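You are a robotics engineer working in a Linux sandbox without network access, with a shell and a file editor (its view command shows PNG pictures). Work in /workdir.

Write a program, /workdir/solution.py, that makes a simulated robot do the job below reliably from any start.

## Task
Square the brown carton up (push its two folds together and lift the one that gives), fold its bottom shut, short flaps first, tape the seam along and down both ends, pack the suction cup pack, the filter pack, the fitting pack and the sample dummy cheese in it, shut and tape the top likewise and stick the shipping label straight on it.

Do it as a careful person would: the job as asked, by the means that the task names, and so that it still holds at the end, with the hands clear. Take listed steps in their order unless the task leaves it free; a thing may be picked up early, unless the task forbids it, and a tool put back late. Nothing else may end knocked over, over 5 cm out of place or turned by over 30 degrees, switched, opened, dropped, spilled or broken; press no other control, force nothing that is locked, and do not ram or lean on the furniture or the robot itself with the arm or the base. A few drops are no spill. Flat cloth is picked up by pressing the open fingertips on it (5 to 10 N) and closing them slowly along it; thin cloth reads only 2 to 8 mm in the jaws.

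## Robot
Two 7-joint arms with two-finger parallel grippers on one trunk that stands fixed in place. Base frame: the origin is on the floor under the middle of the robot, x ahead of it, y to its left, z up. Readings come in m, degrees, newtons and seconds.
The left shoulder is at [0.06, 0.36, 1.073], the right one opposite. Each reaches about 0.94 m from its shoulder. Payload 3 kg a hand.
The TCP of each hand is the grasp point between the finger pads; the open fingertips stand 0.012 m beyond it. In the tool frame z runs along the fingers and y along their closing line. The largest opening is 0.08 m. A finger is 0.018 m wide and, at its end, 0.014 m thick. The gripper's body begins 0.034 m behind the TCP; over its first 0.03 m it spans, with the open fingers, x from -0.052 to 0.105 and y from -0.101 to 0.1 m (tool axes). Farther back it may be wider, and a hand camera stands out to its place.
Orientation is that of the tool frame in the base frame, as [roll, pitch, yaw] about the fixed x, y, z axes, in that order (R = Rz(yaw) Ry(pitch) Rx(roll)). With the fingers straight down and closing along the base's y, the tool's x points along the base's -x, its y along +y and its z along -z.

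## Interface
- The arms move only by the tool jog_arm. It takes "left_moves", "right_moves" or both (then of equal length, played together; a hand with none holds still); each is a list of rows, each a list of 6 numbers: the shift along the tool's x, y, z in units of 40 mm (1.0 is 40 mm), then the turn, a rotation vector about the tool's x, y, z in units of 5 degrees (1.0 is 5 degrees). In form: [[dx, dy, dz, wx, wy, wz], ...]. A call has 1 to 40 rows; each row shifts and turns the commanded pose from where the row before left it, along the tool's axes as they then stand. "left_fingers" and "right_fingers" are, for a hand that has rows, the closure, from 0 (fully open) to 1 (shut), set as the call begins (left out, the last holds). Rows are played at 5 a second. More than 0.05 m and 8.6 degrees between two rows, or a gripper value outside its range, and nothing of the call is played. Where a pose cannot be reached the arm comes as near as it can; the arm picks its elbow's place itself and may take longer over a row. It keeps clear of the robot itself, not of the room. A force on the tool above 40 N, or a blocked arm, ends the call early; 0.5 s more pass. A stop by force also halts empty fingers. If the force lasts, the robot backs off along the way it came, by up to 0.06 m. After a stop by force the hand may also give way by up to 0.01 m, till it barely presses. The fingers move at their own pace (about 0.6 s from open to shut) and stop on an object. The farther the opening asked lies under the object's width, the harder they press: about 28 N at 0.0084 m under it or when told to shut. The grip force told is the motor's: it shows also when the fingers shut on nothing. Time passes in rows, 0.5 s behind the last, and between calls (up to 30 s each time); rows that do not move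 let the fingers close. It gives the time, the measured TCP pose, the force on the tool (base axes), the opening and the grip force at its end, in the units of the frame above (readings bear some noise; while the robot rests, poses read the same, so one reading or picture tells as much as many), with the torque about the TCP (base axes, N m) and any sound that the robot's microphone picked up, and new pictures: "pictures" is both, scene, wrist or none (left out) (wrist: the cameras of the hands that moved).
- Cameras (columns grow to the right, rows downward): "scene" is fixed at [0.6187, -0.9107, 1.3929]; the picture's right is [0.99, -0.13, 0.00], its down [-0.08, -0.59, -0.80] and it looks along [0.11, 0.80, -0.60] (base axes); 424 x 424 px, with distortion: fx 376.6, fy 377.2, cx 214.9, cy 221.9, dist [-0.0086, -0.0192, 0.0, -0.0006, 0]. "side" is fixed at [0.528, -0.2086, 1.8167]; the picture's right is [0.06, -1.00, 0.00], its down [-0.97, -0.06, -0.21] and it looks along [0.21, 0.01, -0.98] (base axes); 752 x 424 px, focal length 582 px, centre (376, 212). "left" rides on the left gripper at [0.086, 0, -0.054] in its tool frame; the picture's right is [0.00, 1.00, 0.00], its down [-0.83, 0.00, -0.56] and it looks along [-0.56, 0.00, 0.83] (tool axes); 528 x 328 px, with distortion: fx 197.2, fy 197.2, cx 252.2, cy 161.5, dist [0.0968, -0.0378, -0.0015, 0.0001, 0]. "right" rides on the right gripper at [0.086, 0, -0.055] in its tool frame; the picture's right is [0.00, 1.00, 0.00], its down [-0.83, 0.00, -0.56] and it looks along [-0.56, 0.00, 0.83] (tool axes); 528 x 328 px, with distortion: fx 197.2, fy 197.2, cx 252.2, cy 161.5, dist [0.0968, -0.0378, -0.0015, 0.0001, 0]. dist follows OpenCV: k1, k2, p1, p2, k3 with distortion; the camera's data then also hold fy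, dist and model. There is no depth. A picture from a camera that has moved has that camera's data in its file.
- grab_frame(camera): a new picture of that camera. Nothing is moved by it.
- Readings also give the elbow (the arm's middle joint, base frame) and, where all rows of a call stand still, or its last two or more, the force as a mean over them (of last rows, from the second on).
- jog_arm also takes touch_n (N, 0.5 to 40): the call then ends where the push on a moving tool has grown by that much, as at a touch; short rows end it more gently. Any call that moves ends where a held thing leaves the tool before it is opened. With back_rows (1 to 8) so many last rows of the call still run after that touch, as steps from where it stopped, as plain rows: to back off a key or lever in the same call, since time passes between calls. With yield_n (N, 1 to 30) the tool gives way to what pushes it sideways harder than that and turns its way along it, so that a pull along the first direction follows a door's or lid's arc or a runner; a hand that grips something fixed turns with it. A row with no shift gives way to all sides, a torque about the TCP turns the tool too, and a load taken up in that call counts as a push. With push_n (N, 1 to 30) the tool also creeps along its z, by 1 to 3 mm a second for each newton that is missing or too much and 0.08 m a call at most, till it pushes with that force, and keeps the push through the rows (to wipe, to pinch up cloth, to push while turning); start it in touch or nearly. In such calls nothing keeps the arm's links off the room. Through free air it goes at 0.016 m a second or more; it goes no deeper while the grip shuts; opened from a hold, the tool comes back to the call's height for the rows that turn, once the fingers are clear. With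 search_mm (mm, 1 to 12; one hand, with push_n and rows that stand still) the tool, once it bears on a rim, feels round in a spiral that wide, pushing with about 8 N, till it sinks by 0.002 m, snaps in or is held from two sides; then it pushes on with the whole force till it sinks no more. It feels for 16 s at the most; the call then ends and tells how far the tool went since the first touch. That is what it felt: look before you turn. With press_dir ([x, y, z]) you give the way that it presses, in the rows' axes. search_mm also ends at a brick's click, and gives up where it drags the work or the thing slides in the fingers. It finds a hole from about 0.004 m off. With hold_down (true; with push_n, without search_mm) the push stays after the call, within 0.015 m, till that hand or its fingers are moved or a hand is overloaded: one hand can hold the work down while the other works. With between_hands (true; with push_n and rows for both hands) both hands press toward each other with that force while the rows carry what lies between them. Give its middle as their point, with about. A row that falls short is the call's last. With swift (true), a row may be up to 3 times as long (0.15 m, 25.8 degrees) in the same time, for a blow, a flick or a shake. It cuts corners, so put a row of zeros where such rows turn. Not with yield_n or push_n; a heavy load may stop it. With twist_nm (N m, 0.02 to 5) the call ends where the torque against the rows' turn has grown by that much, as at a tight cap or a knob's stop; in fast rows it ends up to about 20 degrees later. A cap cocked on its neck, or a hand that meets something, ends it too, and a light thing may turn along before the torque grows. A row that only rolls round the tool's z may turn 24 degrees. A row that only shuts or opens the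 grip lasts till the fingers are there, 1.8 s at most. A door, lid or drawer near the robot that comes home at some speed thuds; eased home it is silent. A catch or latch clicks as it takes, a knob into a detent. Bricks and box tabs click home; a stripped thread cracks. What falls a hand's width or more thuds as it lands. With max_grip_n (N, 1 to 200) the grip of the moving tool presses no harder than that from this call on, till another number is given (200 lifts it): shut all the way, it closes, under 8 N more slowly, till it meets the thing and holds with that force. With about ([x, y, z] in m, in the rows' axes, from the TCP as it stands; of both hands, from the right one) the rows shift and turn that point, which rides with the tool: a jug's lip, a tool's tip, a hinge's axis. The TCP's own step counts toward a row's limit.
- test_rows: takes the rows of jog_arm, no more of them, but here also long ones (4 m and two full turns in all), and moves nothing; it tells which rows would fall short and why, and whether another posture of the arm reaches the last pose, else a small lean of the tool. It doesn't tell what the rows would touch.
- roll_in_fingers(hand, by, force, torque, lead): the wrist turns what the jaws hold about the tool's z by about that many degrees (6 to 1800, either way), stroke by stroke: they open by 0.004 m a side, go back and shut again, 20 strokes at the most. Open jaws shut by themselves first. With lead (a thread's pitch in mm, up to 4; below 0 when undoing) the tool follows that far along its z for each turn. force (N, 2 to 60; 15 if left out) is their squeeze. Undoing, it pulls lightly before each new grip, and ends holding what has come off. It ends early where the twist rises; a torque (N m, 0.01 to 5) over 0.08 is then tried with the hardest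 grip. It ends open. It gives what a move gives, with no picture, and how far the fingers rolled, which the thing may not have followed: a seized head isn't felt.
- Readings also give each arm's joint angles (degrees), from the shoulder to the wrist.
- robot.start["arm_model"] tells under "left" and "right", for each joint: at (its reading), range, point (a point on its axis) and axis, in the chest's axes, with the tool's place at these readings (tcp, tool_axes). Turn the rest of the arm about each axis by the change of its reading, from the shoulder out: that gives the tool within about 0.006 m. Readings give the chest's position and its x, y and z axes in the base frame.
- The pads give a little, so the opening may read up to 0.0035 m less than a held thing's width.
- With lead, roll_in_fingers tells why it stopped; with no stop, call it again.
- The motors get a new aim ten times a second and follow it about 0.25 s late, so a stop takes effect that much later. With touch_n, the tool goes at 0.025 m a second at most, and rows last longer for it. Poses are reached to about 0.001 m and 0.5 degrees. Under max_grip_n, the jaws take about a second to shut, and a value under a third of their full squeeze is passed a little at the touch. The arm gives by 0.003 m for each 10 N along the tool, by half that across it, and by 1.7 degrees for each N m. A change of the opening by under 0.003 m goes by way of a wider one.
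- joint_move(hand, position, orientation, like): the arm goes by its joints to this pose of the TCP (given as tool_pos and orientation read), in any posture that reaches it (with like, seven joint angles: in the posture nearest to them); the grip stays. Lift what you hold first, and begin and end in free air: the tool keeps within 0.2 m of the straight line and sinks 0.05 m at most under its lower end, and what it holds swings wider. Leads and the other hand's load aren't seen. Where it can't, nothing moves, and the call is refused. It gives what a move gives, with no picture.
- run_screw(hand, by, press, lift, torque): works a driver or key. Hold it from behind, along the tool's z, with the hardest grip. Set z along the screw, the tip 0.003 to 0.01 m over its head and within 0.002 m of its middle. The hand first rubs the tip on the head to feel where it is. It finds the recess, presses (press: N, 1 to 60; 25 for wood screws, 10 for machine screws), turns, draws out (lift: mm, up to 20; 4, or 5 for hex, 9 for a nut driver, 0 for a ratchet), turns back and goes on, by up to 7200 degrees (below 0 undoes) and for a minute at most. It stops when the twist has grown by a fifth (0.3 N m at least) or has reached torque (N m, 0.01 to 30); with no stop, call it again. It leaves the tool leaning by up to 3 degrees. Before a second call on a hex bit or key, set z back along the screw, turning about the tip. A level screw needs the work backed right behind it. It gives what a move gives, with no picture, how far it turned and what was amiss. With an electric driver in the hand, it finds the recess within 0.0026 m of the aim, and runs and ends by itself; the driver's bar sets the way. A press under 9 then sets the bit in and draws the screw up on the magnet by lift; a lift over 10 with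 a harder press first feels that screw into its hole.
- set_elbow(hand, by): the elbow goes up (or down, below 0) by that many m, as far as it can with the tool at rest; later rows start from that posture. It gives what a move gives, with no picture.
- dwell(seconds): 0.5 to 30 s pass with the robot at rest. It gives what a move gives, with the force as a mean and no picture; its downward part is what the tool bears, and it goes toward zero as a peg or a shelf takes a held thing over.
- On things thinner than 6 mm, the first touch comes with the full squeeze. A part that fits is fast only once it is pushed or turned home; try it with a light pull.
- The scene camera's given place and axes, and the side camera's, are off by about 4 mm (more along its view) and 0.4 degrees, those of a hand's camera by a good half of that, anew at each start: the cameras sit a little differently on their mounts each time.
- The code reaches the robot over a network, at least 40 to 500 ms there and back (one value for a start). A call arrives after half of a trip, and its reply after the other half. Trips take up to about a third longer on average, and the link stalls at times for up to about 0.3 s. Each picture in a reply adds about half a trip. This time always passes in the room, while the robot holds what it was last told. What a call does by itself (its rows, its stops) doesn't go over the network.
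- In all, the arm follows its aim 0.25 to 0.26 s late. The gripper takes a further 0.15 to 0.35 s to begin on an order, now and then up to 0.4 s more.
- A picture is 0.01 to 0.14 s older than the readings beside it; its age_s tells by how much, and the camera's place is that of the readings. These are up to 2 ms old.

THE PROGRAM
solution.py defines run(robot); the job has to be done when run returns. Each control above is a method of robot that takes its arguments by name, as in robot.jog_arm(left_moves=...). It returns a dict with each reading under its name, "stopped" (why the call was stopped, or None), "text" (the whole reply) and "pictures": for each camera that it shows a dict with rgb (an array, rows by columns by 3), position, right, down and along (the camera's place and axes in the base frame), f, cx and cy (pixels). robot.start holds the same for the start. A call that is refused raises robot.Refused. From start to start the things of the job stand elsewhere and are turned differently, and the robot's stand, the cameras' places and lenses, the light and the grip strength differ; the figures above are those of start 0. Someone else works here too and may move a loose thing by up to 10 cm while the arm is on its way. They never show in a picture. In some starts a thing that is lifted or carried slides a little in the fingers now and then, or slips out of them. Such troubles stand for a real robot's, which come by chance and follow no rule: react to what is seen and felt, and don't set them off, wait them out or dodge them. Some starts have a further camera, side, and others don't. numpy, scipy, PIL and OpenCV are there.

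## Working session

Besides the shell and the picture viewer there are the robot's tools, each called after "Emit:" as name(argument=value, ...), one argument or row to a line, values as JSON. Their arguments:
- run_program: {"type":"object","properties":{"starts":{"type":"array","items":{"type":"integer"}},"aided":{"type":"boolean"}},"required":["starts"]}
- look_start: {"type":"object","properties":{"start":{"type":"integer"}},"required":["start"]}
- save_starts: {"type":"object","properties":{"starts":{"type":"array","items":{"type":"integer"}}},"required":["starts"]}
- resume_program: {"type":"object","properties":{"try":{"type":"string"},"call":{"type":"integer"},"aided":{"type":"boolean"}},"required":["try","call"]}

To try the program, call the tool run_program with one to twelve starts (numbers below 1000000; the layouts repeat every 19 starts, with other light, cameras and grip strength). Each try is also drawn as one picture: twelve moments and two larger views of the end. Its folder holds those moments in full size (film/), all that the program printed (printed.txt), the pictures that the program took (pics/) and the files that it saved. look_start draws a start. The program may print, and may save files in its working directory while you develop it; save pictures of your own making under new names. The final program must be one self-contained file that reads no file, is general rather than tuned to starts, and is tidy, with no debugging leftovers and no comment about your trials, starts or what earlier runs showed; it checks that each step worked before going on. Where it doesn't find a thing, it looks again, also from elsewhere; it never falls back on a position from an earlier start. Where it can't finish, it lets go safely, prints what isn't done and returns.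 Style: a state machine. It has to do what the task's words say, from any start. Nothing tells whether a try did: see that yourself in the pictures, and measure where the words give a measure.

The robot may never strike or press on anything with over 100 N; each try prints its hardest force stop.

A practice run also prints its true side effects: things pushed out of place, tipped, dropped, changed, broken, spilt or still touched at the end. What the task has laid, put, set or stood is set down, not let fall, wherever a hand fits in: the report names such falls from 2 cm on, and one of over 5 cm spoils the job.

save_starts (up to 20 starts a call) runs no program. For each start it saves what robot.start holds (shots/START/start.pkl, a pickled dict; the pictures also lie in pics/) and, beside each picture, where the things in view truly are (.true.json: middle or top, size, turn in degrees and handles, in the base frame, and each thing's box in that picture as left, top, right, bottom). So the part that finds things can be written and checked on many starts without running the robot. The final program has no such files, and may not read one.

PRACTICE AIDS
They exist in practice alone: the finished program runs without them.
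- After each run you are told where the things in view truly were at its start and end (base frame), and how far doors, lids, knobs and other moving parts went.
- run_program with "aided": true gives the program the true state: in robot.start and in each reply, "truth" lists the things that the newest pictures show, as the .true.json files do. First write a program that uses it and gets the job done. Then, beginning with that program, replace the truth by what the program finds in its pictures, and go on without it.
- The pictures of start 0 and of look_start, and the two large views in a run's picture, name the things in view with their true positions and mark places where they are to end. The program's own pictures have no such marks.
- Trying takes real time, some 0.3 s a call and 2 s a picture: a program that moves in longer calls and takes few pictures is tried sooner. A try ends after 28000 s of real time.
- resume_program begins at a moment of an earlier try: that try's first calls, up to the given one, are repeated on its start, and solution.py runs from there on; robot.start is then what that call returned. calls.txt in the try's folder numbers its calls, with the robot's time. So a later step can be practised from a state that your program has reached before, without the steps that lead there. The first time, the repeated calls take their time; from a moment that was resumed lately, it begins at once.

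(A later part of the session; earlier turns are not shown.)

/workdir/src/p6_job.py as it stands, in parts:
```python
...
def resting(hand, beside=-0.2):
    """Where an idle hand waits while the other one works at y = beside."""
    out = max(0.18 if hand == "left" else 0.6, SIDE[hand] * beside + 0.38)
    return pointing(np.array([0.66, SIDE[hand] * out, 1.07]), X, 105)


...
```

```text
truly, at the end (base frame, m): brown carton middle [0.694, -0.285, 0.79], turned -180.0 degrees; suction cup pack middle [0.739, -0.207, 0.765], turned 0.0 degrees; brown carton inside top [0.694, -0.208, 0.748], turned -180.0 degrees; filter pack middle [0.653, -0.208, 0.767], turned 0.0 degrees; fitting pack middle [0.649, -0.207, 0.801], turned -180.0 degrees; sample dummy cheese middle [0.728, -0.208, 0.801], turned -71.0 degrees; shipping label middle [0.686, -0.238, 0.84], turned -90.0 degrees; blue tape gun middle [0.772, -0.612, 0.769], turned -12.0 degrees; label feeder middle [0.916, 0.093, 0.777], turned -93.0 degrees; brown carton back top flap middle [0.689, -0.17, 0.838], turned to 90.0 degrees (shut 90.0, open 0.0); brown carton back wall middle [0.689, -0.132, 0.79], turned to 91.7 degrees (shut 90.0, open 0.0); brown carton front top flap middle [0.694, -0.247, 0.838], turned to 90.1 degrees (shut 90.0, open 0.0)
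truly, parts that move: brown carton front bottom flap turns from 90 (shut) to 0 (open) degrees: 0 at the start, -110.7 to 90.3 on the way, 90 at the end; brown carton left bottom flap turns from 90 (shut) to 0 (open) degrees: 0 at the start, -7.3 to 111.7 on the way, 89.7 at the end; brown carton back bottom flap turns from 90 (shut) to 0 (open) degrees: 0 at the start, -105.1 to 90.3 on the way, 90 at the end; brown carton left wall turns from 90 (shut) to 0 (open) degrees: 2 at the start, 2 to 132.7 on the way, 88.3 at the end; brown carton back wall turns from 90 (shut) to 0 (open) degrees: 178 at the start, 47.3 to 178 on the way, 91.7 at the end; brown carton left top flap turns from 90 (shut) to 0 (open) degrees: 0 at the start, 0 to 95.9 on the way, 89.8 at the end; brown carton front top flap turns from 90 (shut) to 0 (open) degrees: 0 at the start, -109.7 to 90.3 on the way, 90.1 at the end; brown carton back top flap turns from 90 (shut) to 0 (open) degrees: 0 at the start, -106.8 to 90.3 on the way, 90 at the end
The job is done.

start 44: the program ran to its end; ended at 991 s after 352 calls; force stops 0; side effects: none; picture: runs/051_start44/film.png
truly, at the start (base frame, m): brown carton middle [0.665, -0.257, 0.742], turned -95.0 degrees; suction cup pack middle [0.634, -0.067, 0.758], turned 103.0 degrees; brown carton inside top [0.623, -0.254, 0.818], turned -95.0 degrees; filter pack middle [0.664, 0.062, 0.76], turned -31.0 degrees; fitting pack middle [0.847, 0.071, 0.754], turned 32.0 degrees; sample dummy cheese middle [0.689, 0.159, 0.758], turned 175.0 degrees; shipping label middle [0.824, -0.052, 0.815], turned -95.0 degrees; brown carton left bottom flap middle [0.585, -0.22, 0.748], turned to 0.0 degrees (shut 90.0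, open 0.0); brown carton front bottom flap middle [0.579, -0.25, 0.742], turned to 0.0 degrees (shut 90.0, open 0.0); brown carton back bottom flap middle [0.566, -0.399, 0.751], turned to 0.0 degrees (shut 90.0, open 0.0); brown carton left wall middle [0.668, -0.227, 0.748], turned to 2.0 degrees (shut 90.0, open 0.0); brown carton back wall middle [0.653, -0.407, 0.751], turned to 178.0 degrees (shut 90.0, open 0.0); brown carton left top flap middle [0.75, -0.234, 0.748], turned to 0.0 degrees (shut 90.0, open 0.0); brown carton front top flap middle [0.751, -0.265, 0.742], turned to 0.0 degrees (shut 90.0, open 0.0); brown carton back top flap middle [0.739, -0.414, 0.751], turned to 0.0 degrees (shut 90.0, open 0.0); label feeder middle [0.85, -0.054, 0.777], turned -95.0 degrees
truly, at the end (base frame, m): brown carton middle [0.673, -0.317, 0.79], turned 176.0 degrees; suction cup pack middle [0.724, -0.246, 0.765], turned 176.0 degrees; brown carton inside top [0.678, -0.241, 0.748], turned 176.0 degrees; filter pack middle [0.641, -0.236, 0.767], turned 178.0 degrees; fitting pack middle [0.636, -0.238, 0.801], turned 176.0 degrees; sample dummy cheese middle [0.718, -0.243, 0.801], turned 135.0 degrees; shipping label middle [0.671, -0.269, 0.841], turned -94.0 degrees; blue tape gun middle [0.797, -0.74, 0.769], turned 1.0 degrees; brown carton front top flap middle [0.675, -0.279, 0.838], turned to 90.1 degrees (shut 90.0, open 0.0); label feeder middle [0.85, -0.054, 0.777], turned -95.0 degrees
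truly, parts that move: brown carton left bottom flap turns from 90 (shut) to 0 (open) degrees: 0 at the start, -5.7 to 111.7 on the way, 89.7 at the end; brown carton front bottom flap turns from 90 (shut) to 0 (open) degrees: 0 at the start, -109.7 to 90.3 on the way, 90 at the end; brown carton back bottom flap turns from 90 (shut) to 0 (open) degrees: 0 at the start, -108.3 to 90.3 on the way, 90 at the end; brown carton left wall turns from 90 (shut) to 0 (open) degrees: 2 at the start, 2 to 134.1 on the way, 90.7 at the end; brown carton back wall turns from 90 (shut) to 0 (open) degrees: 178 at the start, 45.9 to 178 on the way, 89.3 at the end; brown carton left top flap turns from 90 (shut) to 0 (open) degrees: 0 at the start, 0 to 99 on the way, 89.8 at the end; brown carton front top flap turns from 90 (shut) to 0 (open) degrees: 0 at the start, -109.2 to 90.3 on the way, 90.1 at the end; brown carton back top flap turns from 90 (shut) to 0 (open) degrees: 0 at the start, -106.4 to 90.3 on the way, 90 at the end
The job is done.

start 39: the program ran to its end; ended at 898 s after 360 calls; force stops 0; side effects: none; picture: runs/051_start39/film.png
truly, at the start (base frame, m): brown carton middle [0.696, -0.245, 0.742], turned -85.0 degrees; suction cup pack middle [0.585, -0.003, 0.758], turned -155.0 degrees; brown carton inside top [0.654, -0.249, 0.818], turned -85.0 degrees; filter pack middle [0.667, 0.215, 0.76], turned -136.0 degrees; fitting pack middle [0.721, 0.115, 0.754], turned -179.0 degrees; sample dummy cheese middle [0.691, -0.071, 0.758], turned -44.0 degrees; shipping label middle [0.898, 0.049, 0.815], turned -59.0 degrees; brown carton left bottom flap middle [0.611, -0.223, 0.748], turned to 0.0 degrees (shut 90.0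, open 0.0); brown carton front bottom flap middle [0.61, -0.253, 0.742], turned to 0.0 degrees (shut 90.0, open 0.0); brown carton back bottom flap middle [0.625, -0.402, 0.751], turned to 0.0 degrees (shut 90.0, open 0.0); brown carton left wall middle [0.693, -0.215, 0.748], turned to 2.0 degrees (shut 90.0, open 0.0); brown carton back wall middle [0.711, -0.394, 0.751], turned to 178.0 degrees (shut 90.0, open 0.0); brown carton left top flap middle [0.776, -0.207, 0.748], turned to 0.0 degrees (shut 90.0, open 0.0); brown carton front top flap middle [0.782, -0.237, 0.742], turned to 0.0 degrees (shut 90.0, open 0.0); brown carton back top flap middle [0.797, -0.386, 0.751], turned to 0.0 degrees (shut 90.0, open 0.0); label feeder middle [0.92, 0.062, 0.777], turned -59.0 degrees
truly, at the end (base frame, m): brown carton middle [0.7, -0.28, 0.79], turned -179.0 degrees; suction cup pack middle [0.747, -0.201, 0.765], turned -180.0 degrees; brown carton inside top [0.7, -0.203, 0.748], turned -179.0 degrees; filter pack middle [0.658, -0.204, 0.767], turned 2.0 degrees; fitting pack middle [0.657, -0.202, 0.801], turned 1.0 degrees; sample dummy cheese middle [0.736, -0.201, 0.801], turned 4.0 degrees; shipping label middle [0.693, -0.234, 0.84], turned -88.0 degrees; blue tape gun middle [0.824, -0.662, 0.769], turned -13.0 degrees; label feeder middle [0.921, 0.062, 0.777], turned -58.0 degrees; brown carton back top flap middle [0.696, -0.164, 0.838], turned to 89.8 degrees (shut 90.0, open 0.0); brown carton back wall middle [0.695, -0.126, 0.79], turned to 91.4 degrees (shut 90.0, open 0.0); brown carton front top flap middle [0.7, -0.242, 0.838], turned to 89.9 degrees (shut 90.0, open 0.0)
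truly, parts that move: brown carton left bottom flap turns from 90 (shut) to 0 (open) degrees: 0 at the start, -4.7 to 109.6 on the way, 89.7 at the end; brown carton front bottom flap turns from 90 (shut) to 0 (open) degrees: 0 at the start, -111.9 to 90.3 on the way, 90 at the end; brown carton back bottom flap turns from 90 (shut) to 0 (open) degrees: 0 at the start, -106.3 to 90.3 on the way, 90 at the end; brown carton left wall turns from 90 (shut) to 0 (open) degrees: 2 at the start, 2 to 135 on the way, 88.6 at the end; brown carton back wall turns from 90 (shut) to 0 (open) degrees: 178 at the start, 45 to 178 on the way, 91.4 at the end; brown carton left top flap turns from 90 (shut) to 0 (open) degrees: 0 at the start, 0 to 96.8 on the way, 89.7 at the end; brown carton front top flap turns from 90 (shut) to 0 (open) degrees: 0 at the start, -109.4 to 90.3 on the way, 89.9 at the end; brown carton back top flap turns from 90 (shut) to 0 (open) degrees: 0 at the start, -108.6 to 90.3 on the way, 89.8 at the end
cut_tape: the tape was not heard to snap
The job is done.

start 41: the program crashed; ended at 1639 s after 1239 calls; force stops 0; side effects: sp carton left top is still touched; sp carton right top is still touched; picture: runs/051_start41/film.png
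truly, at the start (base frame, m): brown carton middle [0.727, -0.324, 0.742], turned -89.0 degrees; suction cup pack middle [0.686, 0.18, 0.758], turned -13.0 degrees; brown carton inside top [0.684, -0.325, 0.818], turned -89.0 degrees; filter pack middle [0.685, -0.067, 0.76], turned 39.0 degrees; fitting pack middle [0.615, 0.025, 0.754], turned 11.0 degrees; sample dummy cheese middle [0.865, -0.164, 0.758], turned 12.0 degrees; shipping label middle [0.866, 0.069, 0.815], turned -90.0 degrees; brown carton left bottom flap middle [0.644, -0.295, 0.748], turned to 0.0 degrees (shut 90.0, open 0.0); brown carton front bottom flap middle [0.64, -0.325, 0.742], turned to 0.0 degrees (shut 90.0, open 0.0); brown carton back bottom flap middle [0.642, -0.475, 0.751], turned to 0.0 degrees (shut 90.0, open 0.0); brown carton left wall middle [0.726, -0.294, 0.748], turned to 2.0 degrees (shut 90.0, open 0.0); brown carton back wall middle [0.728, -0.474, 0.751], turned to 178.0 degrees (shut 90.0, open 0.0); brown carton right wall middle [0.729, -0.504, 0.744], turned to 2.0 degrees (shut 90.0, open 0.0); brown carton left top flap middle [0.809, -0.293, 0.748], turned to 0.0 degrees (shut 90.0, open 0.0); brown carton front top flap middle [0.813, -0.323, 0.742], turned to 0.0 degrees (shut 90.0, open 0.0); label feeder middle [0.892, 0.069, 0.777], turned -90.0 degrees
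truly, at the end (base frame, m): brown carton middle [0.682, -0.266, 0.79], turned 176.0 degrees; suction cup pack middle [0.742, -0.194, 0.765], turned 176.0 degrees; brown carton inside top [0.687, -0.189, 0.748], turned 176.0 degrees; filter pack middle [0.654, -0.185, 0.767], turned 176.0 degrees; fitting pack middle [0.649, -0.187, 0.801], turned 177.0 degrees; sample dummy cheese middle [0.729, -0.192, 0.801], turned -59.0 degrees; shipping label middle [0.866, 0.069, 0.815], turned -90.0 degrees; brown carton left top flap middle [0.759, -0.193, 0.833], turned to 91.8 degrees (shut 90.0, open 0.0); brown carton right top flap middle [0.621, -0.186, 0.841], turned to 79.2 degrees (shut 90.0, open 0.0); brown carton right wall middle [0.584, -0.181, 0.79], turned to 92.1 degrees (shut 90.0, open 0.0); brown carton left wall middle [0.797, -0.197, 0.79], turned to 92.1 degrees (shut 90.0, open 0.0); brown carton left bottom flap middle [0.759, -0.193, 0.745], turned to 89.7 degrees (shut 90.0, open 0.0); brown carton right bottom flap middle [0.622, -0.186, 0.745], turned to 89.7 degrees (shut 90.0, open 0.0); brown carton back wall middle [0.699, -0.113, 0.79], turned to 87.9 degrees (shut 90.0, open 0.0); brown carton front top flap middle [0.68, -0.296, 0.861], turned to -53.3 degrees (shut 90.0, open 0.0); brown carton back top flap middle [0.701, -0.082, 0.86], turned to -54.3 degrees (shut 90.0, open 0.0)
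truly, parts that move: brown carton left bottom flap turns from 90 (shut) to 0 (open) degrees: 0 at the start, -4.8 to 110.6 on the way, 89.7 at the end; brown carton front bottom flap turns from 90 (shut) to 0 (open) degrees: 0 at the start, -107.6 to 90.3 on the way, 90 at the end; brown carton back bottom flap turns from 90 (shut) to 0 (open) degrees: 0 at the start, -109.3 to 90.3 on the way, 90 at the end; brown carton left wall turns from 90 (shut) to 0 (open) degrees: 2 at the start, 2 to 135 on the way, 92.1 at the end; brown carton back wall turns from 90 (shut) to 0 (open) degrees: 178 at the start, 45 to 178 on the way, 87.9 at the end; brown carton right wall turns from 90 (shut) to 0 (open) degrees: 2 at the start, 2 to 135 on the way, 92.1 at the end; brown carton left top flap turns from 90 (shut) to 0 (open) degrees: 0 at the start, 0 to 94.5 on the way, 91.8 at the end; brown carton front top flap turns from 90 (shut) to 0 (open) degrees: 0 at the start, -107.3 to 5.6 on the way, -53.3 at the end
 job.run()
         ~~~~~~~^^
  File "solution.py", line 1040, in run
    state = state()
  File "solution.py", line 1959, in g
    return f(self)
  File "solution.py", line 1464, in fold_short_flaps
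    arms.move(left, right, step=0.007, turn=4)
    ~~~~~~~~~^^^^^^^^^^^^^^^^^^^^^^^^^^^^^^^^^
  File "solution.py", line 228, in move
    return all(rest.values()) and self.move(**rest, step=step, turn=turn, **options)
                                  ~~~~~~~~~^^^^^^^^^^^^^^^^^^^^^^^^^^^^^^^^^^^^^^^^^
  File "solution.py", line 228, in move
    return all(rest.values()) and self.move(**rest, step=step, turn=turn, **options)
                                  ~~~~~~~~~^^^^^^^^^^^^^^^^^^^^^^^^^^^^^^^^^^^^^^^^^
  File "solution.py", line 228, in move
    return all(rest.values()) and self.move(**rest, step=step, turn=turn, **options)
                                  ~~~~~~~~~^^^^^^^^^^^^^^^^^^^^^^^^^^^^^^^^^^^^^^^^^
  [Previous line repeated 981 more times]
  File "solution.py", line 217, in move
    self._take(self.robot.jog_arm(**rows, **options))
               ~~~~~~~~~~~~~~~~~~^^^^^^^^^^^^^^^^^^^
  File "solution.py", line 1831, in call
    try: o=f(**k)
           ~^^^^^
    ~~~~~~~~~^^^^^^^^^^^^^^^^^^^^^^^^^^^^^^^^^^^^^^^^^^^^^^^^^^^^^^^^^^^^^^^^^^^^^^^^^^^^^^^^^^^^
    for chunk in iterable:
                 ^^^^^^^^
    yield from _iterencode_dict(o, _current_indent_level)
    yield from chunks
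    yield from chunks
    yield from chunks
    yield buf + _floatstr(value)
                ~~~~~~~~~^^^^^^^
RecursionError: maximum recursion depth exceeded

start 43: the program crashed; ended at 1902 s after 1278 calls; force stops 0; side effects: sp carton left top is still touched; sp carton right top is still touched; picture: runs/051_start43/film.png
truly, at the start (base frame, m): brown carton middle [0.792, -0.294, 0.742], turned -117.0 degrees; suction cup pack middle [0.705, -0.096, 0.758], turned 110.0 degrees; brown carton inside top [0.754, -0.275, 0.818], turned -117.0 degrees; filter pack middle [0.836, -0.098, 0.76], turned -46.0 degrees; fitting pack middle [0.708, 0.104, 0.754], turned 67.0 degrees; sample dummy cheese middle [0.659, 0.009, 0.758], turned -37.0 degrees; shipping label middle [0.825, 0.05, 0.815], turned -64.0 degrees; brown carton back bottom flap middle [0.648, -0.389, 0.751], turned to 0.0 degrees (shut 90.0, open 0.0); brown carton right bottom flap middle [0.638, -0.418, 0.744], turned to -0.0 degrees (shut 90.0, open 0.0); label feeder middle [0.849, 0.061, 0.777], turned -64.0 degrees; brown carton front bottom flap middle [0.715, -0.255, 0.742], turned to 0.0 degrees (shut 90.0, open 0.0); brown carton back wall middle [0.725, -0.428, 0.751], turned to 178.0 degrees (shut 90.0, open 0.0); brown carton left bottom flap middle [0.732, -0.23, 0.748], turned to 0.0 degrees (shut 90.0, open 0.0); brown carton right wall middle [0.711, -0.455, 0.744], turned to 2.0 degrees (shut 90.0, open 0.0); brown carton left wall middle [0.805, -0.267, 0.748], turned to 2.0 degrees (shut 90.0, open 0.0)
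truly, at the end (base frame, m): brown carton middle [0.691, -0.268, 0.79], turned 174.0 degrees; suction cup pack middle [0.749, -0.195, 0.765], turned -6.0 degrees; brown carton inside top [0.699, -0.191, 0.748], turned 174.0 degrees; filter pack middle [0.659, -0.183, 0.767], turned -5.0 degrees; fitting pack middle [0.661, -0.186, 0.801], turned 175.0 degrees; sample dummy cheese middle [0.739, -0.193, 0.801], turned -64.0 degrees; shipping label middle [0.825, 0.05, 0.815], turned -64.0 degrees; brown carton left top flap middle [0.769, -0.198, 0.841], turned to 79.4 degrees (shut 90.0, open 0.0); brown carton right top flap middle [0.626, -0.184, 0.853], turned to 61.0 degrees (shut 90.0, open 0.0); brown carton right wall middle [0.593, -0.18, 0.79], turned to 90.3 degrees (shut 90.0, open 0.0); brown carton left wall middle [0.806, -0.202, 0.79], turned to 90.3 degrees (shut 90.0, open 0.0); brown carton left bottom flap middle [0.768, -0.198, 0.745], turned to 89.7 degrees (shut 90.0, open 0.0); brown carton right bottom flap middle [0.631, -0.184, 0.745], turned to 89.7 degrees (shut 90.0, open 0.0); brown carton back wall middle [0.708, -0.115, 0.79], turned to 89.7 degrees (shut 90.0, open 0.0); brown carton back top flap middle [0.711, -0.084, 0.86], turned to -54.3 degrees (shut 90.0, open 0.0); brown carton front top flap middle [0.688, -0.298, 0.86], turned to -54.2 degrees (shut 90.0, open 0.0)
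truly, parts that move: brown carton back bottom flap turns from 90 (shut) to 0 (open) degrees: 0 at the start, -110.6 to 90.3 on the way, 90 at the end; brown carton right bottom flap turns from 90 (shut) to 0 (open) degrees: -0 at the start, -2 to 110.8 on the way, 89.7 at the end; brown carton front bottom flap turns from 90 (shut) to 0 (open) degrees: 0 at the start, -105.8 to 90.3 on the way, 90 at the end; brown carton back wall turns from 90 (shut) to 0 (open) degrees: 178 at the start, 46.5 to 178 on the way, 89.7 at the end; brown carton left bottom flap turns from 90 (shut) to 0 (open) degrees: 0 at the start, -5.8 to 109.9 on the way, 89.7 at the end; brown carton right wall turns from 90 (shut) to 0 (open) degrees: 2 at the start, 2 to 133.5 on the way, 90.3 at the end; brown carton left wall turns from 90 (shut) to 0 (open) degrees: 2 at the start, 2 to 133.5 on the way, 90.3 at the end; brown carton right top flap turns from 90 (shut) to 0 (open) degrees: -0 at the start, -0 to 71.3 on the way, 61 at the end
 job.run()
         ~~~~~~~^^
  File "solution.py", line 1040, in run
    state = state()
  File "solution.py", line 1959, in g
    return f(self)
  File "solution.py", line 1464, in fold_short_flaps
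    arms.move(left, right, step=0.007, turn=4)
    ~~~~~~~~~^^^^^^^^^^^^^^^^^^^^^^^^^^^^^^^^^
  File "solution.py", line 228, in move
    return all(rest.values()) and self.move(**rest, step=step, turn=turn, **options)
                                  ~~~~~~~~~^^^^^^^^^^^^^^^^^^^^^^^^^^^^^^^^^^^^^^^^^
  File "solution.py", line 228, in move
    return all(rest.values()) and self.move(**rest, step=step, turn=turn, **options)
                                  ~~~~~~~~~^^^^^^^^^^^^^^^^^^^^^^^^^^^^^^^^^^^^^^^^^
  File "solution.py", line 228, in move
    return all(rest.values()) and self.move(**rest, step=step, turn=turn, **options)
                                  ~~~~~~~~~^^^^^^^^^^^^^^^^^^^^^^^^^^^^^^^^^^^^^^^^^
  [Previous line repeated 981 more times]
  File "solution.py", line 217, in move
    self._take(self.robot.jog_arm(**rows, **options))
               ~~~~~~~~~~~~~~~~~~^^^^^^^^^^^^^^^^^^^
  File "solution.py", line 1831, in call
    try: o=f(**k)
           ~^^^^^
    ~~~~~~~~~^^^^^^^^^^^^^^^^^^^^^^^^^^^^^^^^^^^^^^^^^^^^^^^^^^^^^^^^^^^^^^^^^^^^^^^^^^^^^^^^^^^^
    for chunk in iterable:
                 ^^^^^^^^
    yield from _iterencode_dict(o, _current_indent_level)
    yield from chunks
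    yield from chunks
    yield from chunks
    yield buf + _floatstr(value)
                ~~~~~~~~~^^^^^^^
RecursionError: maximum recursion depth exceeded

start 45: the program ran to its end; ended at 919 s after 346 calls; force stops 0; side effects: none; picture: runs/051_start45/film.png
truly, at the start (base frame, m): brown carton middle [0.704, -0.207, 0.742], turned -58.0 degrees; suction cup pack middle [0.599, 0.212, 0.758], turned 96.0 degrees; brown carton inside top [0.668, -0.229, 0.818], turned -58.0 degrees; filter pack middle [0.658, -0.037, 0.76], turned 18.0 degrees; fitting pack middle [0.664, 0.085, 0.754], turned -16.0 degrees; sample dummy cheese middle [0.765, 0.033, 0.758], turned 11.0 degrees; shipping label middle [0.894, 0.159, 0.815], turned -115.0 degrees; brown carton left bottom flap middle [0.618, -0.225, 0.748], turned to 0.0 degrees (shut 90.0, open 0.0); brown carton front bottom flap middle [0.631, -0.253, 0.742], turned to 0.0 degrees (shut 90.0, open 0.0); label feeder middle [0.917, 0.148, 0.777], turned -115.0 degrees; brown carton left wall middle [0.688, -0.181, 0.748], turned to 2.0 degrees (shut 90.0, open 0.0); brown carton back bottom flap middle [0.711, -0.379, 0.751], turned to 0.0 degrees (shut 90.0, open 0.0); brown carton right bottom flap middle [0.73, -0.403, 0.744], turned to -0.0 degrees (shut 90.0, open 0.0); brown carton left top flap middle [0.757, -0.137, 0.748], turned to 0.0 degrees (shut 90.0, open 0.0); brown carton back wall middle [0.784, -0.333, 0.751], turned to 178.0 degrees (shut 90.0, open 0.0); brown carton front top flap middle [0.777, -0.16, 0.742], turned to 0.0 degrees (shut 90.0, open 0.0)
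truly, at the end (base frame, m): brown carton middle [0.699, -0.274, 0.79], turned 178.0 degrees; suction cup pack middle [0.754, -0.198, 0.765], turned -2.0 degrees; brown carton inside top [0.702, -0.197, 0.748], turned 178.0 degrees; filter pack middle [0.673, -0.195, 0.767], turned 179.0 degrees; fitting pack middle [0.663, -0.195, 0.801], turned -2.0 degrees; sample dummy cheese middle [0.743, -0.197, 0.801], turned 63.0 degrees; shipping label middle [0.698, -0.229, 0.84], turned -94.0 degrees; blue tape gun middle [0.761, -0.588, 0.769], turned 1.0 degrees; label feeder middle [0.918, 0.148, 0.777], turned -114.0 degrees; brown carton back top flap middle [0.71, -0.159, 0.838], turned to 90.0 degrees (shut 90.0, open 0.0); brown carton back wall middle [0.711, -0.121, 0.79], turned to 87.6 degrees (shut 90.0, open 0.0); brown carton front top flap middle [0.7, -0.236, 0.838], turned to 90.1 degrees (shut 90.0, open 0.0)
truly, parts that move: brown carton left bottom flap turns from 90 (shut) to 0 (open) degrees: 0 at the start, -4.9 to 111.3 on the way, 89.7 at the end; brown carton front bottom flap turns from 90 (shut) to 0 (open) degrees: 0 at the start, -107.7 to 90.3 on the way, 90 at the end; brown carton left wall turns from 90 (shut) to 0 (open) degrees: 2 at the start, 2 to 135 on the way, 92.4 at the end; brown carton back bottom flap turns from 90 (shut) to 0 (open) degrees: 0 at the start, -109.4 to 90.3 on the way, 90 at the end; brown carton right bottom flap turns from 90 (shut) to 0 (open) degrees: -0 at the start, -1 to 106.6 on the way, 89.7 at the end; brown carton left top flap turns from 90 (shut) to 0 (open) degrees: 0 at the start, 0 to 96.3 on the way, 89.7 at the end; brown carton back wall turns from 90 (shut) to 0 (open) degrees: 178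 at the start, 45 to 178 on the way, 87.6 at the end; brown carton front top flap turns from 90 (shut) to 0 (open) degrees: 0 at the start, -109.8 to 90.3 on the way, 90.1 at the end
The job is done.

start 46: the program ran to its end; ended at 917 s after 355 calls; force stops 0; side effects: none; picture: runs/051_start46/film.png
truly, at the start (base frame, m): brown carton middle [0.665, -0.262, 0.742], turned -52.0 degrees; suction cup pack middle [0.64, 0.188, 0.758], turned -123.0 degrees; brown carton inside top [0.631, -0.287, 0.818], turned -52.0 degrees; filter pack middle [0.684, 0.03, 0.76], turned 83.0 degrees; fitting pack middle [0.778, 0.196, 0.754], turned 148.0 degrees; sample dummy cheese middle [0.794, -0.097, 0.758], turned 168.0 degrees; shipping label middle [0.852, 0.049, 0.815], turned -98.0 degrees; brown carton left bottom flap middle [0.581, -0.288, 0.748], turned to 0.0 degrees (shut 90.0, open 0.0); brown carton front bottom flap middle [0.596, -0.314, 0.742], turned to 0.0 degrees (shut 90.0, open 0.0); brown carton left wall middle [0.646, -0.238, 0.748], turned to 2.0 degrees (shut 90.0, open 0.0); label feeder middle [0.878, 0.045, 0.777], turned -98.0 degrees; brown carton back bottom flap middle [0.688, -0.433, 0.751], turned to 0.0 degrees (shut 90.0, open 0.0); brown carton left top flap middle [0.712, -0.187, 0.748], turned to 0.0 degrees (shut 90.0, open 0.0); brown carton front top flap middle [0.733, -0.209, 0.742], turned to 0.0 degrees (shut 90.0, open 0.0); brown carton back wall middle [0.756, -0.38, 0.751], turned to 178.0 degrees (shut 90.0, open 0.0)
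truly, at the end (base frame, m): brown carton middle [0.693, -0.286, 0.79], turned 179.0 degrees; suction cup pack middle [0.743, -0.209, 0.765], turned 179.0 degrees; brown carton inside top [0.694, -0.21, 0.748], turned 179.0 degrees; filter pack middle [0.651, -0.208, 0.767], turned -1.0 degrees; fitting pack middle [0.653, -0.207, 0.801], turned 0.0 degrees; sample dummy cheese middle [0.731, -0.207, 0.801], turned 98.0 degrees; shipping label middle [0.685, -0.238, 0.84], turned -90.0 degrees; blue tape gun middle [0.772, -0.622, 0.769], turned 11.0 degrees; label feeder middle [0.878, 0.045, 0.777], turned -98.0 degrees; brown carton back top flap middle [0.69, -0.171, 0.838], turned to 89.9 degrees (shut 90.0, open 0.0); brown carton back wall middle [0.69, -0.133, 0.79], turned to 91.7 degrees (shut 90.0, open 0.0); brown carton front top flap middle [0.693, -0.248, 0.838], turned to 90.0 degrees (shut 90.0, open 0.0)
truly, parts that move: brown carton left bottom flap turns from 90 (shut) to 0 (open) degrees: 0 at the start, -4.6 to 112.7 on the way, 89.7 at the end; brown carton front bottom flap turns from 90 (shut) to 0 (open) degrees: 0 at the start, -111.5 to 90.3 on the way, 90 at the end; brown carton left wall turns from 90 (shut) to 0 (open) degrees: 2 at the start, 2 to 135 on the way, 88.3 at the end; brown carton back bottom flap turns from 90 (shut) to 0 (open) degrees: 0 at the start, -109 to 90.3 on the way, 90 at the end; brown carton left top flap turns from 90 (shut) to 0 (open) degrees: 0 at the start, 0 to 98 on the way, 89.7 at the end; brown carton front top flap turns from 90 (shut) to 0 (open) degrees: 0 at the start, -110.8 to 90.3 on the way, 90 at the end; brown carton back wall turns from 90 (shut) to 0 (open) degrees: 178 at the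 start, 45 to 178 on the way, 91.7 at the end; brown carton back top flap turns from 90 (shut) to 0 (open) degrees: 0 at the start, -108.2 to 90.3 on the way, 89.9 at the end
pack: stopped in row 4 (right hand): the held thing left the tool; the commanded pose is now the measured one
pack: stopped in row 5 (right hand): the held thing left the tool; the commanded pose is now the measured one
The job is done.

start 47: the program ran to its end; ended at 892 s after 329 calls; force stops 1, the hardest at 40 N; side effects: none; picture: runs/051_start47/film.png
truly, at the start (base frame, m): brown carton middle [0.695, -0.123, 0.742], turned -72.0 degrees; suction cup pack middle [0.607, 0.221, 0.758], turned -87.0 degrees; brown carton inside top [0.654, -0.136, 0.818], turned -72.0 degrees; filter pack middle [0.799, 0.219, 0.76], turned -42.0 degrees; fitting pack middle [0.731, 0.108, 0.754], turned -4.0 degrees; sample dummy cheese middle [0.602, 0.067, 0.758], turned -93.0 degrees; shipping label middle [0.907, 0.152, 0.815], turned -114.0 degrees; brown carton front bottom flap middle [0.612, -0.15, 0.742], turned to 0.0 degrees (shut 90.0, open 0.0); brown carton back bottom flap middle [0.659, -0.292, 0.751], turned to 0.0 degrees (shut 90.0, open 0.0); brown carton left bottom flap middle [0.607, -0.12, 0.748], turned to 0.0 degrees (shut 90.0, open 0.0); brown carton left wall middle [0.685, -0.095, 0.748], turned to 2.0 degrees (shut 90.0, open 0.0); brown carton back wall middle [0.741, -0.266, 0.751], turned to 178.0 degrees (shut 90.0, open 0.0); brown carton left top flap middle [0.764, -0.069, 0.748], turned to 0.0 degrees (shut 90.0, open 0.0); label feeder middle [0.93, 0.141, 0.777], turned -114.0 degrees; brown carton front top flap middle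 [0.777, -0.096, 0.742], turned to 0.0 degrees (shut 90.0, open 0.0); brown carton back top flap middle [0.823, -0.239, 0.751], turned to 0.0 degrees (shut 90.0, open 0.0)
truly, at the end (base frame, m): brown carton middle [0.691, -0.247, 0.79], turned 173.0 degrees; suction cup pack middle [0.747, -0.174, 0.765], turned 172.0 degrees; brown carton inside top [0.701, -0.171, 0.748], turned 173.0 degrees; filter pack middle [0.66, -0.162, 0.767], turned -7.0 degrees; fitting pack middle [0.661, -0.165, 0.801], turned 172.0 degrees; sample dummy cheese middle [0.74, -0.176, 0.801], turned -41.0 degrees; shipping label middle [0.907, 0.152, 0.815], turned -114.0 degrees; blue tape gun middle [0.753, -0.506, 0.769], turned 24.0 degrees; brown carton back top flap middle [0.706, -0.132, 0.838], turned to 89.8 degrees (shut 90.0, open 0.0); brown carton back wall middle [0.711, -0.094, 0.79], turned to 89.9 degrees (shut 90.0, open 0.0); label feeder middle [0.93, 0.141, 0.777], turned -114.0 degrees; brown carton right top flap middle [0.633, -0.162, 0.834], turned to 89.7 degrees (shut 90.0, open 0.0); small round dummy cheese middle [0.718, -0.882, 0.771], turned -69.0 degrees; small round dummy cheese middle [0.801, -0.882, 0.771], turned 153.0 degrees; brown carton left top flap middle [0.769, -0.179, 0.834], turned to 89.7 degrees (shut 90.0, open 0.0)
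truly, parts that move: brown carton front bottom flap turns from 90 (shut) to 0 (open) degrees: 0 at the start, -107.8 to 90.3 on the way, 89.9 at the end; brown carton back bottom flap turns from 90 (shut) to 0 (open) degrees: 0 at the start, -109.5 to 90.3 on the way, 89.9 at the end; brown carton left bottom flap turns from 90 (shut) to 0 (open) degrees: 0 at the start, -5 to 112.1 on the way, 89.7 at the end; brown carton left wall turns from 90 (shut) to 0 (open) degrees: 2 at the start, 2 to 135 on the way, 90.1 at the end; brown carton back wall turns from 90 (shut) to 0 (open) degrees: 178 at the start, 45 to 178 on the way, 89.9 at the end; brown carton left top flap turns from 90 (shut) to 0 (open) degrees: 0 at the start, 0 to 97.4 on the way, 89.7 at the end; brown carton front top flap turns from 90 (shut) to 0 (open) degrees: 0 at the start, -107.8 to 90.3 on the way, 90 at the end; brown carton back top flap turns from 90 (shut) to 0 (open) degrees: 0 at the start, -108.8 to 90.3 on the way, 89.8 at the end
pack: a hand met something on its way in
shift_hold: stopped in row 21 (left hand): the force on the tool passed its limit at 40 N (the readings are from after the stop); the commanded pose is now the measured one
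cut_tape: the tape was not heard to snap
cut_tape: the tape gun's roller has missed the carton
cut_tape: the tape gun's roller has missed the carton
cut_tape: the tape gun's roller has missed the carton
cut_tape: the tape gun's roller has missed the carton
Not done: shut and tape its top; stick the label on; put the tape gun back

start 50: the program ran to its end; ended at 862 s after 339 calls; force stops 0; side effects: none; picture: runs/051_start50/film.png
truly, at the start (base frame, m): brown carton middle [0.642, -0.248, 0.742], turned -76.0 degrees; suction cup pack middle [0.665, 0.19, 0.758], turned 158.0 degrees; brown carton inside top [0.601, -0.258, 0.818], turned -76.0 degrees; filter pack middle [0.655, -0.024, 0.76], turned -115.0 degrees; fitting pack middle [0.665, 0.096, 0.754], turned -35.0 degrees; sample dummy cheese middle [0.743, -0.059, 0.758], turned 159.0 degrees; shipping label middle [0.868, -0.026, 0.815], turned -95.0 degrees; brown carton back bottom flap middle [0.594, -0.414, 0.751], turned to 0.0 degrees (shut 90.0, open 0.0); brown carton front bottom flap middle [0.558, -0.268, 0.742], turned to 0.0 degrees (shut 90.0, open 0.0); brown carton left bottom flap middle [0.554, -0.238, 0.748], turned to 0.0 degrees (shut 90.0, open 0.0); brown carton back wall middle [0.677, -0.393, 0.751], turned to 178.0 degrees (shut 90.0, open 0.0); brown carton left wall middle [0.634, -0.218, 0.748], turned to 2.0 degrees (shut 90.0, open 0.0); brown carton back top flap middle [0.761, -0.373, 0.751], turned to 0.0 degrees (shut 90.0, open 0.0); brown carton left top flap middle [0.714, -0.199, 0.748], turned to 0.0 degrees (shut 90.0, open 0.0); brown carton front top flap middle [0.725, -0.227, 0.742], turned to 0.0 degrees (shut 90.0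, open 0.0)
truly, at the end (base frame, m): brown carton middle [0.7, -0.306, 0.79], turned -176.0 degrees; suction cup pack middle [0.744, -0.225, 0.765], turned 3.0 degrees; brown carton inside top [0.695, -0.229, 0.748], turned -176.0 degrees; filter pack middle [0.653, -0.231, 0.767], turned -175.0 degrees; fitting pack middle [0.655, -0.231, 0.801], turned 5.0 degrees; sample dummy cheese middle [0.733, -0.226, 0.801], turned 116.0 degrees; shipping label middle [0.691, -0.259, 0.84], turned -86.0 degrees; blue tape gun middle [0.757, -0.623, 0.769], turned -15.0 degrees; brown carton front top flap middle [0.698, -0.268, 0.838], turned to 90.1 degrees (shut 90.0, open 0.0); label feeder middle [0.893, -0.029, 0.777], turned -95.0 degrees; brown carton back wall middle [0.689, -0.153, 0.79], turned to 90.7 degrees (shut 90.0, open 0.0); brown carton back top flap middle [0.691, -0.191, 0.838], turned to 90.0 degrees (shut 90.0, open 0.0)
truly, parts that move: brown carton back bottom flap turns from 90 (shut) to 0 (open) degrees: 0 at the start, -109.2 to 90.3 on the way, 90 at the end; brown carton front bottom flap turns from 90 (shut) to 0 (open) degrees: 0 at the start, -109 to 90.3 on the way, 90 at the end; brown carton left bottom flap turns from 90 (shut) to 0 (open) degrees: 0 at the start, -6 to 109.1 on the way, 89.7 at the end; brown carton back wall turns from 90 (shut) to 0 (open) degrees: 178 at the start, 46 to 178 on the way, 90.7 at the end; brown carton left wall turns from 90 (shut) to 0 (open) degrees: 2 at the start, 2 to 134 on the way, 89.3 at the end; brown carton back top flap turns from 90 (shut) to 0 (open) degrees: 0 at the start, -109 to 90.3 on the way, 90 at the end; brown carton left top flap turns from 90 (shut) to 0 (open) degrees: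 0 at the start, 0 to 96.4 on the way, 89.8 at the end; brown carton front top flap turns from 90 (shut) to 0 (open) degrees: 0 at the start, -106.5 to 90.3 on the way, 90.1 at the end
pack: stopped in row 8 (right hand): the held thing left the tool; the commanded pose is now the measured one
The job is done.

start 51: the program ran to its end; ended at 936 s after 327 calls; force stops 0; side effects: none; picture: runs/051_start51/film.png
truly, at the start (base frame, m): brown carton middle [0.671, -0.153, 0.742], turned -91.0 degrees; suction cup pack middle [0.651, 0.006, 0.758], turned 170.0 degrees; brown carton inside top [0.629, -0.152, 0.818], turned -91.0 degrees; filter pack middle [0.663, 0.101, 0.76], turned 3.0 degrees; fitting pack middle [0.707, 0.178, 0.754], turned -33.0 degrees; sample dummy cheese middle [0.82, 0.076, 0.758], turned 52.0 degrees; shipping label middle [0.898, 0.204, 0.815], turned -73.0 degrees; brown carton back bottom flap middle [0.581, -0.301, 0.751], turned to 0.0 degrees (shut 90.0, open 0.0); brown carton right bottom flap middle [0.584, -0.331, 0.744], turned to -0.0 degrees (shut 90.0, open 0.0); brown carton back wall middle [0.667, -0.303, 0.751], turned to 178.0 degrees (shut 90.0, open 0.0); brown carton right wall middle [0.667, -0.333, 0.744], turned to 2.0 degrees (shut 90.0, open 0.0); brown carton front bottom flap middle [0.585, -0.151, 0.742], turned to 0.0 degrees (shut 90.0, open 0.0); brown carton left bottom flap middle [0.589, -0.121, 0.748], turned to 0.0 degrees (shut 90.0, open 0.0); brown carton back top flap middle [0.754, -0.305, 0.751], turned to 0.0 degrees (shut 90.0, open 0.0); brown carton left wall middle [0.672, -0.123, 0.748], turned to 2.0 degrees (shut 90.0, open 0.0); brown carton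 front top flap middle [0.757, -0.155, 0.742], turned to 0.0 degrees (shut 90.0, open 0.0)
truly, at the end (base frame, m): brown carton middle [0.7, -0.304, 0.79], turned 180.0 degrees; suction cup pack middle [0.745, -0.227, 0.765], turned 180.0 degrees; brown carton inside top [0.7, -0.227, 0.748], turned 180.0 degrees; filter pack middle [0.668, -0.226, 0.767], turned 180.0 degrees; fitting pack middle [0.658, -0.227, 0.801], turned 0.0 degrees; sample dummy cheese middle [0.734, -0.226, 0.801], turned 14.0 degrees; shipping label middle [0.696, -0.256, 0.84], turned -90.0 degrees; blue tape gun middle [0.837, -0.55, 0.769], turned -5.0 degrees; label feeder middle [0.924, 0.211, 0.777], turned -73.0 degrees; brown carton front top flap middle [0.7, -0.266, 0.838], turned to 90.0 degrees (shut 90.0, open 0.0); small round dummy cheese middle [0.718, -0.882, 0.771], turned -69.0 degrees; small round dummy cheese middle [0.801, -0.882, 0.771], turned 153.0 degrees; brown carton back wall middle [0.699, -0.15, 0.79], turned to 90.8 degrees (shut 90.0, open 0.0); brown carton back top flap middle [0.698, -0.188, 0.838], turned to 90.0 degrees (shut 90.0, open 0.0)
truly, parts that move: brown carton back bottom flap turns from 90 (shut) to 0 (open) degrees: 0 at the start, -109.6 to 90.3 on the way, 90 at the end; brown carton right bottom flap turns from 90 (shut) to 0 (open) degrees: -0 at the start, -3.1 to 109.4 on the way, 89.7 at the end; brown carton back wall turns from 90 (shut) to 0 (open) degrees: 178 at the start, 47.9 to 178 on the way, 90.8 at the end; brown carton right wall turns from 90 (shut) to 0 (open) degrees: 2 at the start, 2 to 132.1 on the way, 89.2 at the end; brown carton front bottom flap turns from 90 (shut) to 0 (open) degrees: 0 at the start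, -109.9 to 90.3 on the way, 90 at the end; brown carton left bottom flap turns from 90 (shut) to 0 (open) degrees: 0 at the start, -5.2 to 111 on the way, 89.7 at the end; brown carton back top flap turns from 90 (shut) to 0 (open) degrees: 0 at the start, -108.2 to 90.3 on the way, 90 at the end; brown carton left wall turns from 90 (shut) to 0 (open) degrees: 2 at the start, 2 to 132.1 on the way, 89.2 at the end
The job is done.
```

```bash
cd /workdir
for s in 48 57 49 44 39 41 43 45 46 47 50 51; do echo "== $s $(grep STATE runs/051_start$s/log.txt | head -1 | awk '{print $NF}') $(grep STATE runs/051_start$s/log.txt | tail -1 | awk '{print $2,$(NF-1),$NF}')"; grep -A5 "STATE see_again_top" runs/051_start$s/log.txt | grep -E "truebox" | head -1 | cut -c1-70;  grep -A12 "STATE check_tape " runs/051_start$s/log.txt | grep -E "truebox" | head -1| cut -c1-70; done
```

```text
== 48 00:51:05 stick_label_top t=930 01:23:12
    truebox [ 0.688  -0.2225  0.8379] yaw 2.0 skew 0.6 | [0.692, -0.29
    truebox [ 0.691  -0.2215  0.9119] yaw 3.0 skew -0.6 | [0.694, -0.2
== 57 00:50:07 fold_short_flaps_top t=674 01:14:50
    truebox [ 0.695  -0.1935  0.8378] yaw -5.0 skew -0.2 | [0.688, -0.
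    truebox [ 0.696  -0.1935  0.9118] yaw -5.0 skew 0.2 | [0.689, -0.2
== 49 00:51:02 check_label_top t=868 01:21:58
    truebox [ 0.6935 -0.2065  0.838 ] yaw 1.0 skew 1.7 | [0.697, -0.28
    truebox [ 0.6955 -0.207   0.912 ] yaw 2.0 skew -1.7 | [0.696, -0.2
== 44 00:50:07 check_label_top t=980 01:24:24
    truebox [ 0.6755 -0.2435  0.8376] yaw -4.0 skew -0.8 | [0.669, -0.
    truebox [ 0.678  -0.244   0.9116] yaw -4.0 skew 0.8 | [0.674, -0.3
== 39 00:52:02 check_label_top t=889 01:23:12
    truebox [ 0.695  -0.1975  0.8379] yaw 1.0 skew 1.4 | [0.698, -0.27
    truebox [ 0.6945 -0.2025  0.9119] yaw 2.0 skew -1.4 | [0.695, -0.2
== 41 00:50:07 fold_short_flaps_top t=680 01:14:49
    truebox [ 0.6885 -0.192   0.838 ] yaw -6.0 skew -2.4 | [0.678, -0.
    truebox [ 0.697  -0.1925  0.912 ] yaw -6.0 skew 2.4 | [0.692, -0.2
== 43 00:51:03 fold_short_flaps_top t=802 01:17:00
    truebox [ 0.6915 -0.1915  0.8379] yaw -4.0 skew -0.3 | [0.685, -0.
    truebox [ 0.6935 -0.193   0.9119] yaw -5.0 skew 0.3 | [0.688, -0.2
== 45 00:52:12 check_label_top t=910 01:23:40
    truebox [ 0.702  -0.1945  0.8378] yaw -4.0 skew -2.4 | [0.693, -0.
    truebox [ 0.7025 -0.193   0.9118] yaw -5.0 skew 2.4 | [0.699, -0.2
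== 46 00:52:00 check_label_top t=908 01:23:14
    truebox [ 0.6945 -0.2095  0.838 ] yaw 1.0 skew 1.7 | [0.698, -0.28
    truebox [ 0.693 -0.208  0.912] yaw 2.0 skew -1.8 | [0.693, -0.285,
== 47 00:51:07 cut_tape_top t=860 01:21:22
    truebox [ 0.6825 -0.1685  0.8377] yaw -6.0 skew -0.1 | [0.674, -0.
    truebox [ 0.6865 -0.1705  0.9117] yaw -5.0 skew 0.1 | [0.68, -0.24
== 50 00:52:13 check_label_top t=853 01:21:59
    truebox [ 0.6945 -0.226   0.8382] yaw 3.0 skew 0.7 | [0.699, -0.30
    truebox [ 0.6965 -0.224   0.9122] yaw 3.0 skew -0.7 | [0.699, -0.3
== 51 00:50:07 check_label_top t=926 01:23:38
    truebox [ 0.6955 -0.2205  0.838 ] yaw 0.0 skew 0.8 | [0.696, -0.29
    truebox [ 0.6945 -0.219   0.912 ] yaw 0.0 skew -0.8 | [0.693, -0.2
```

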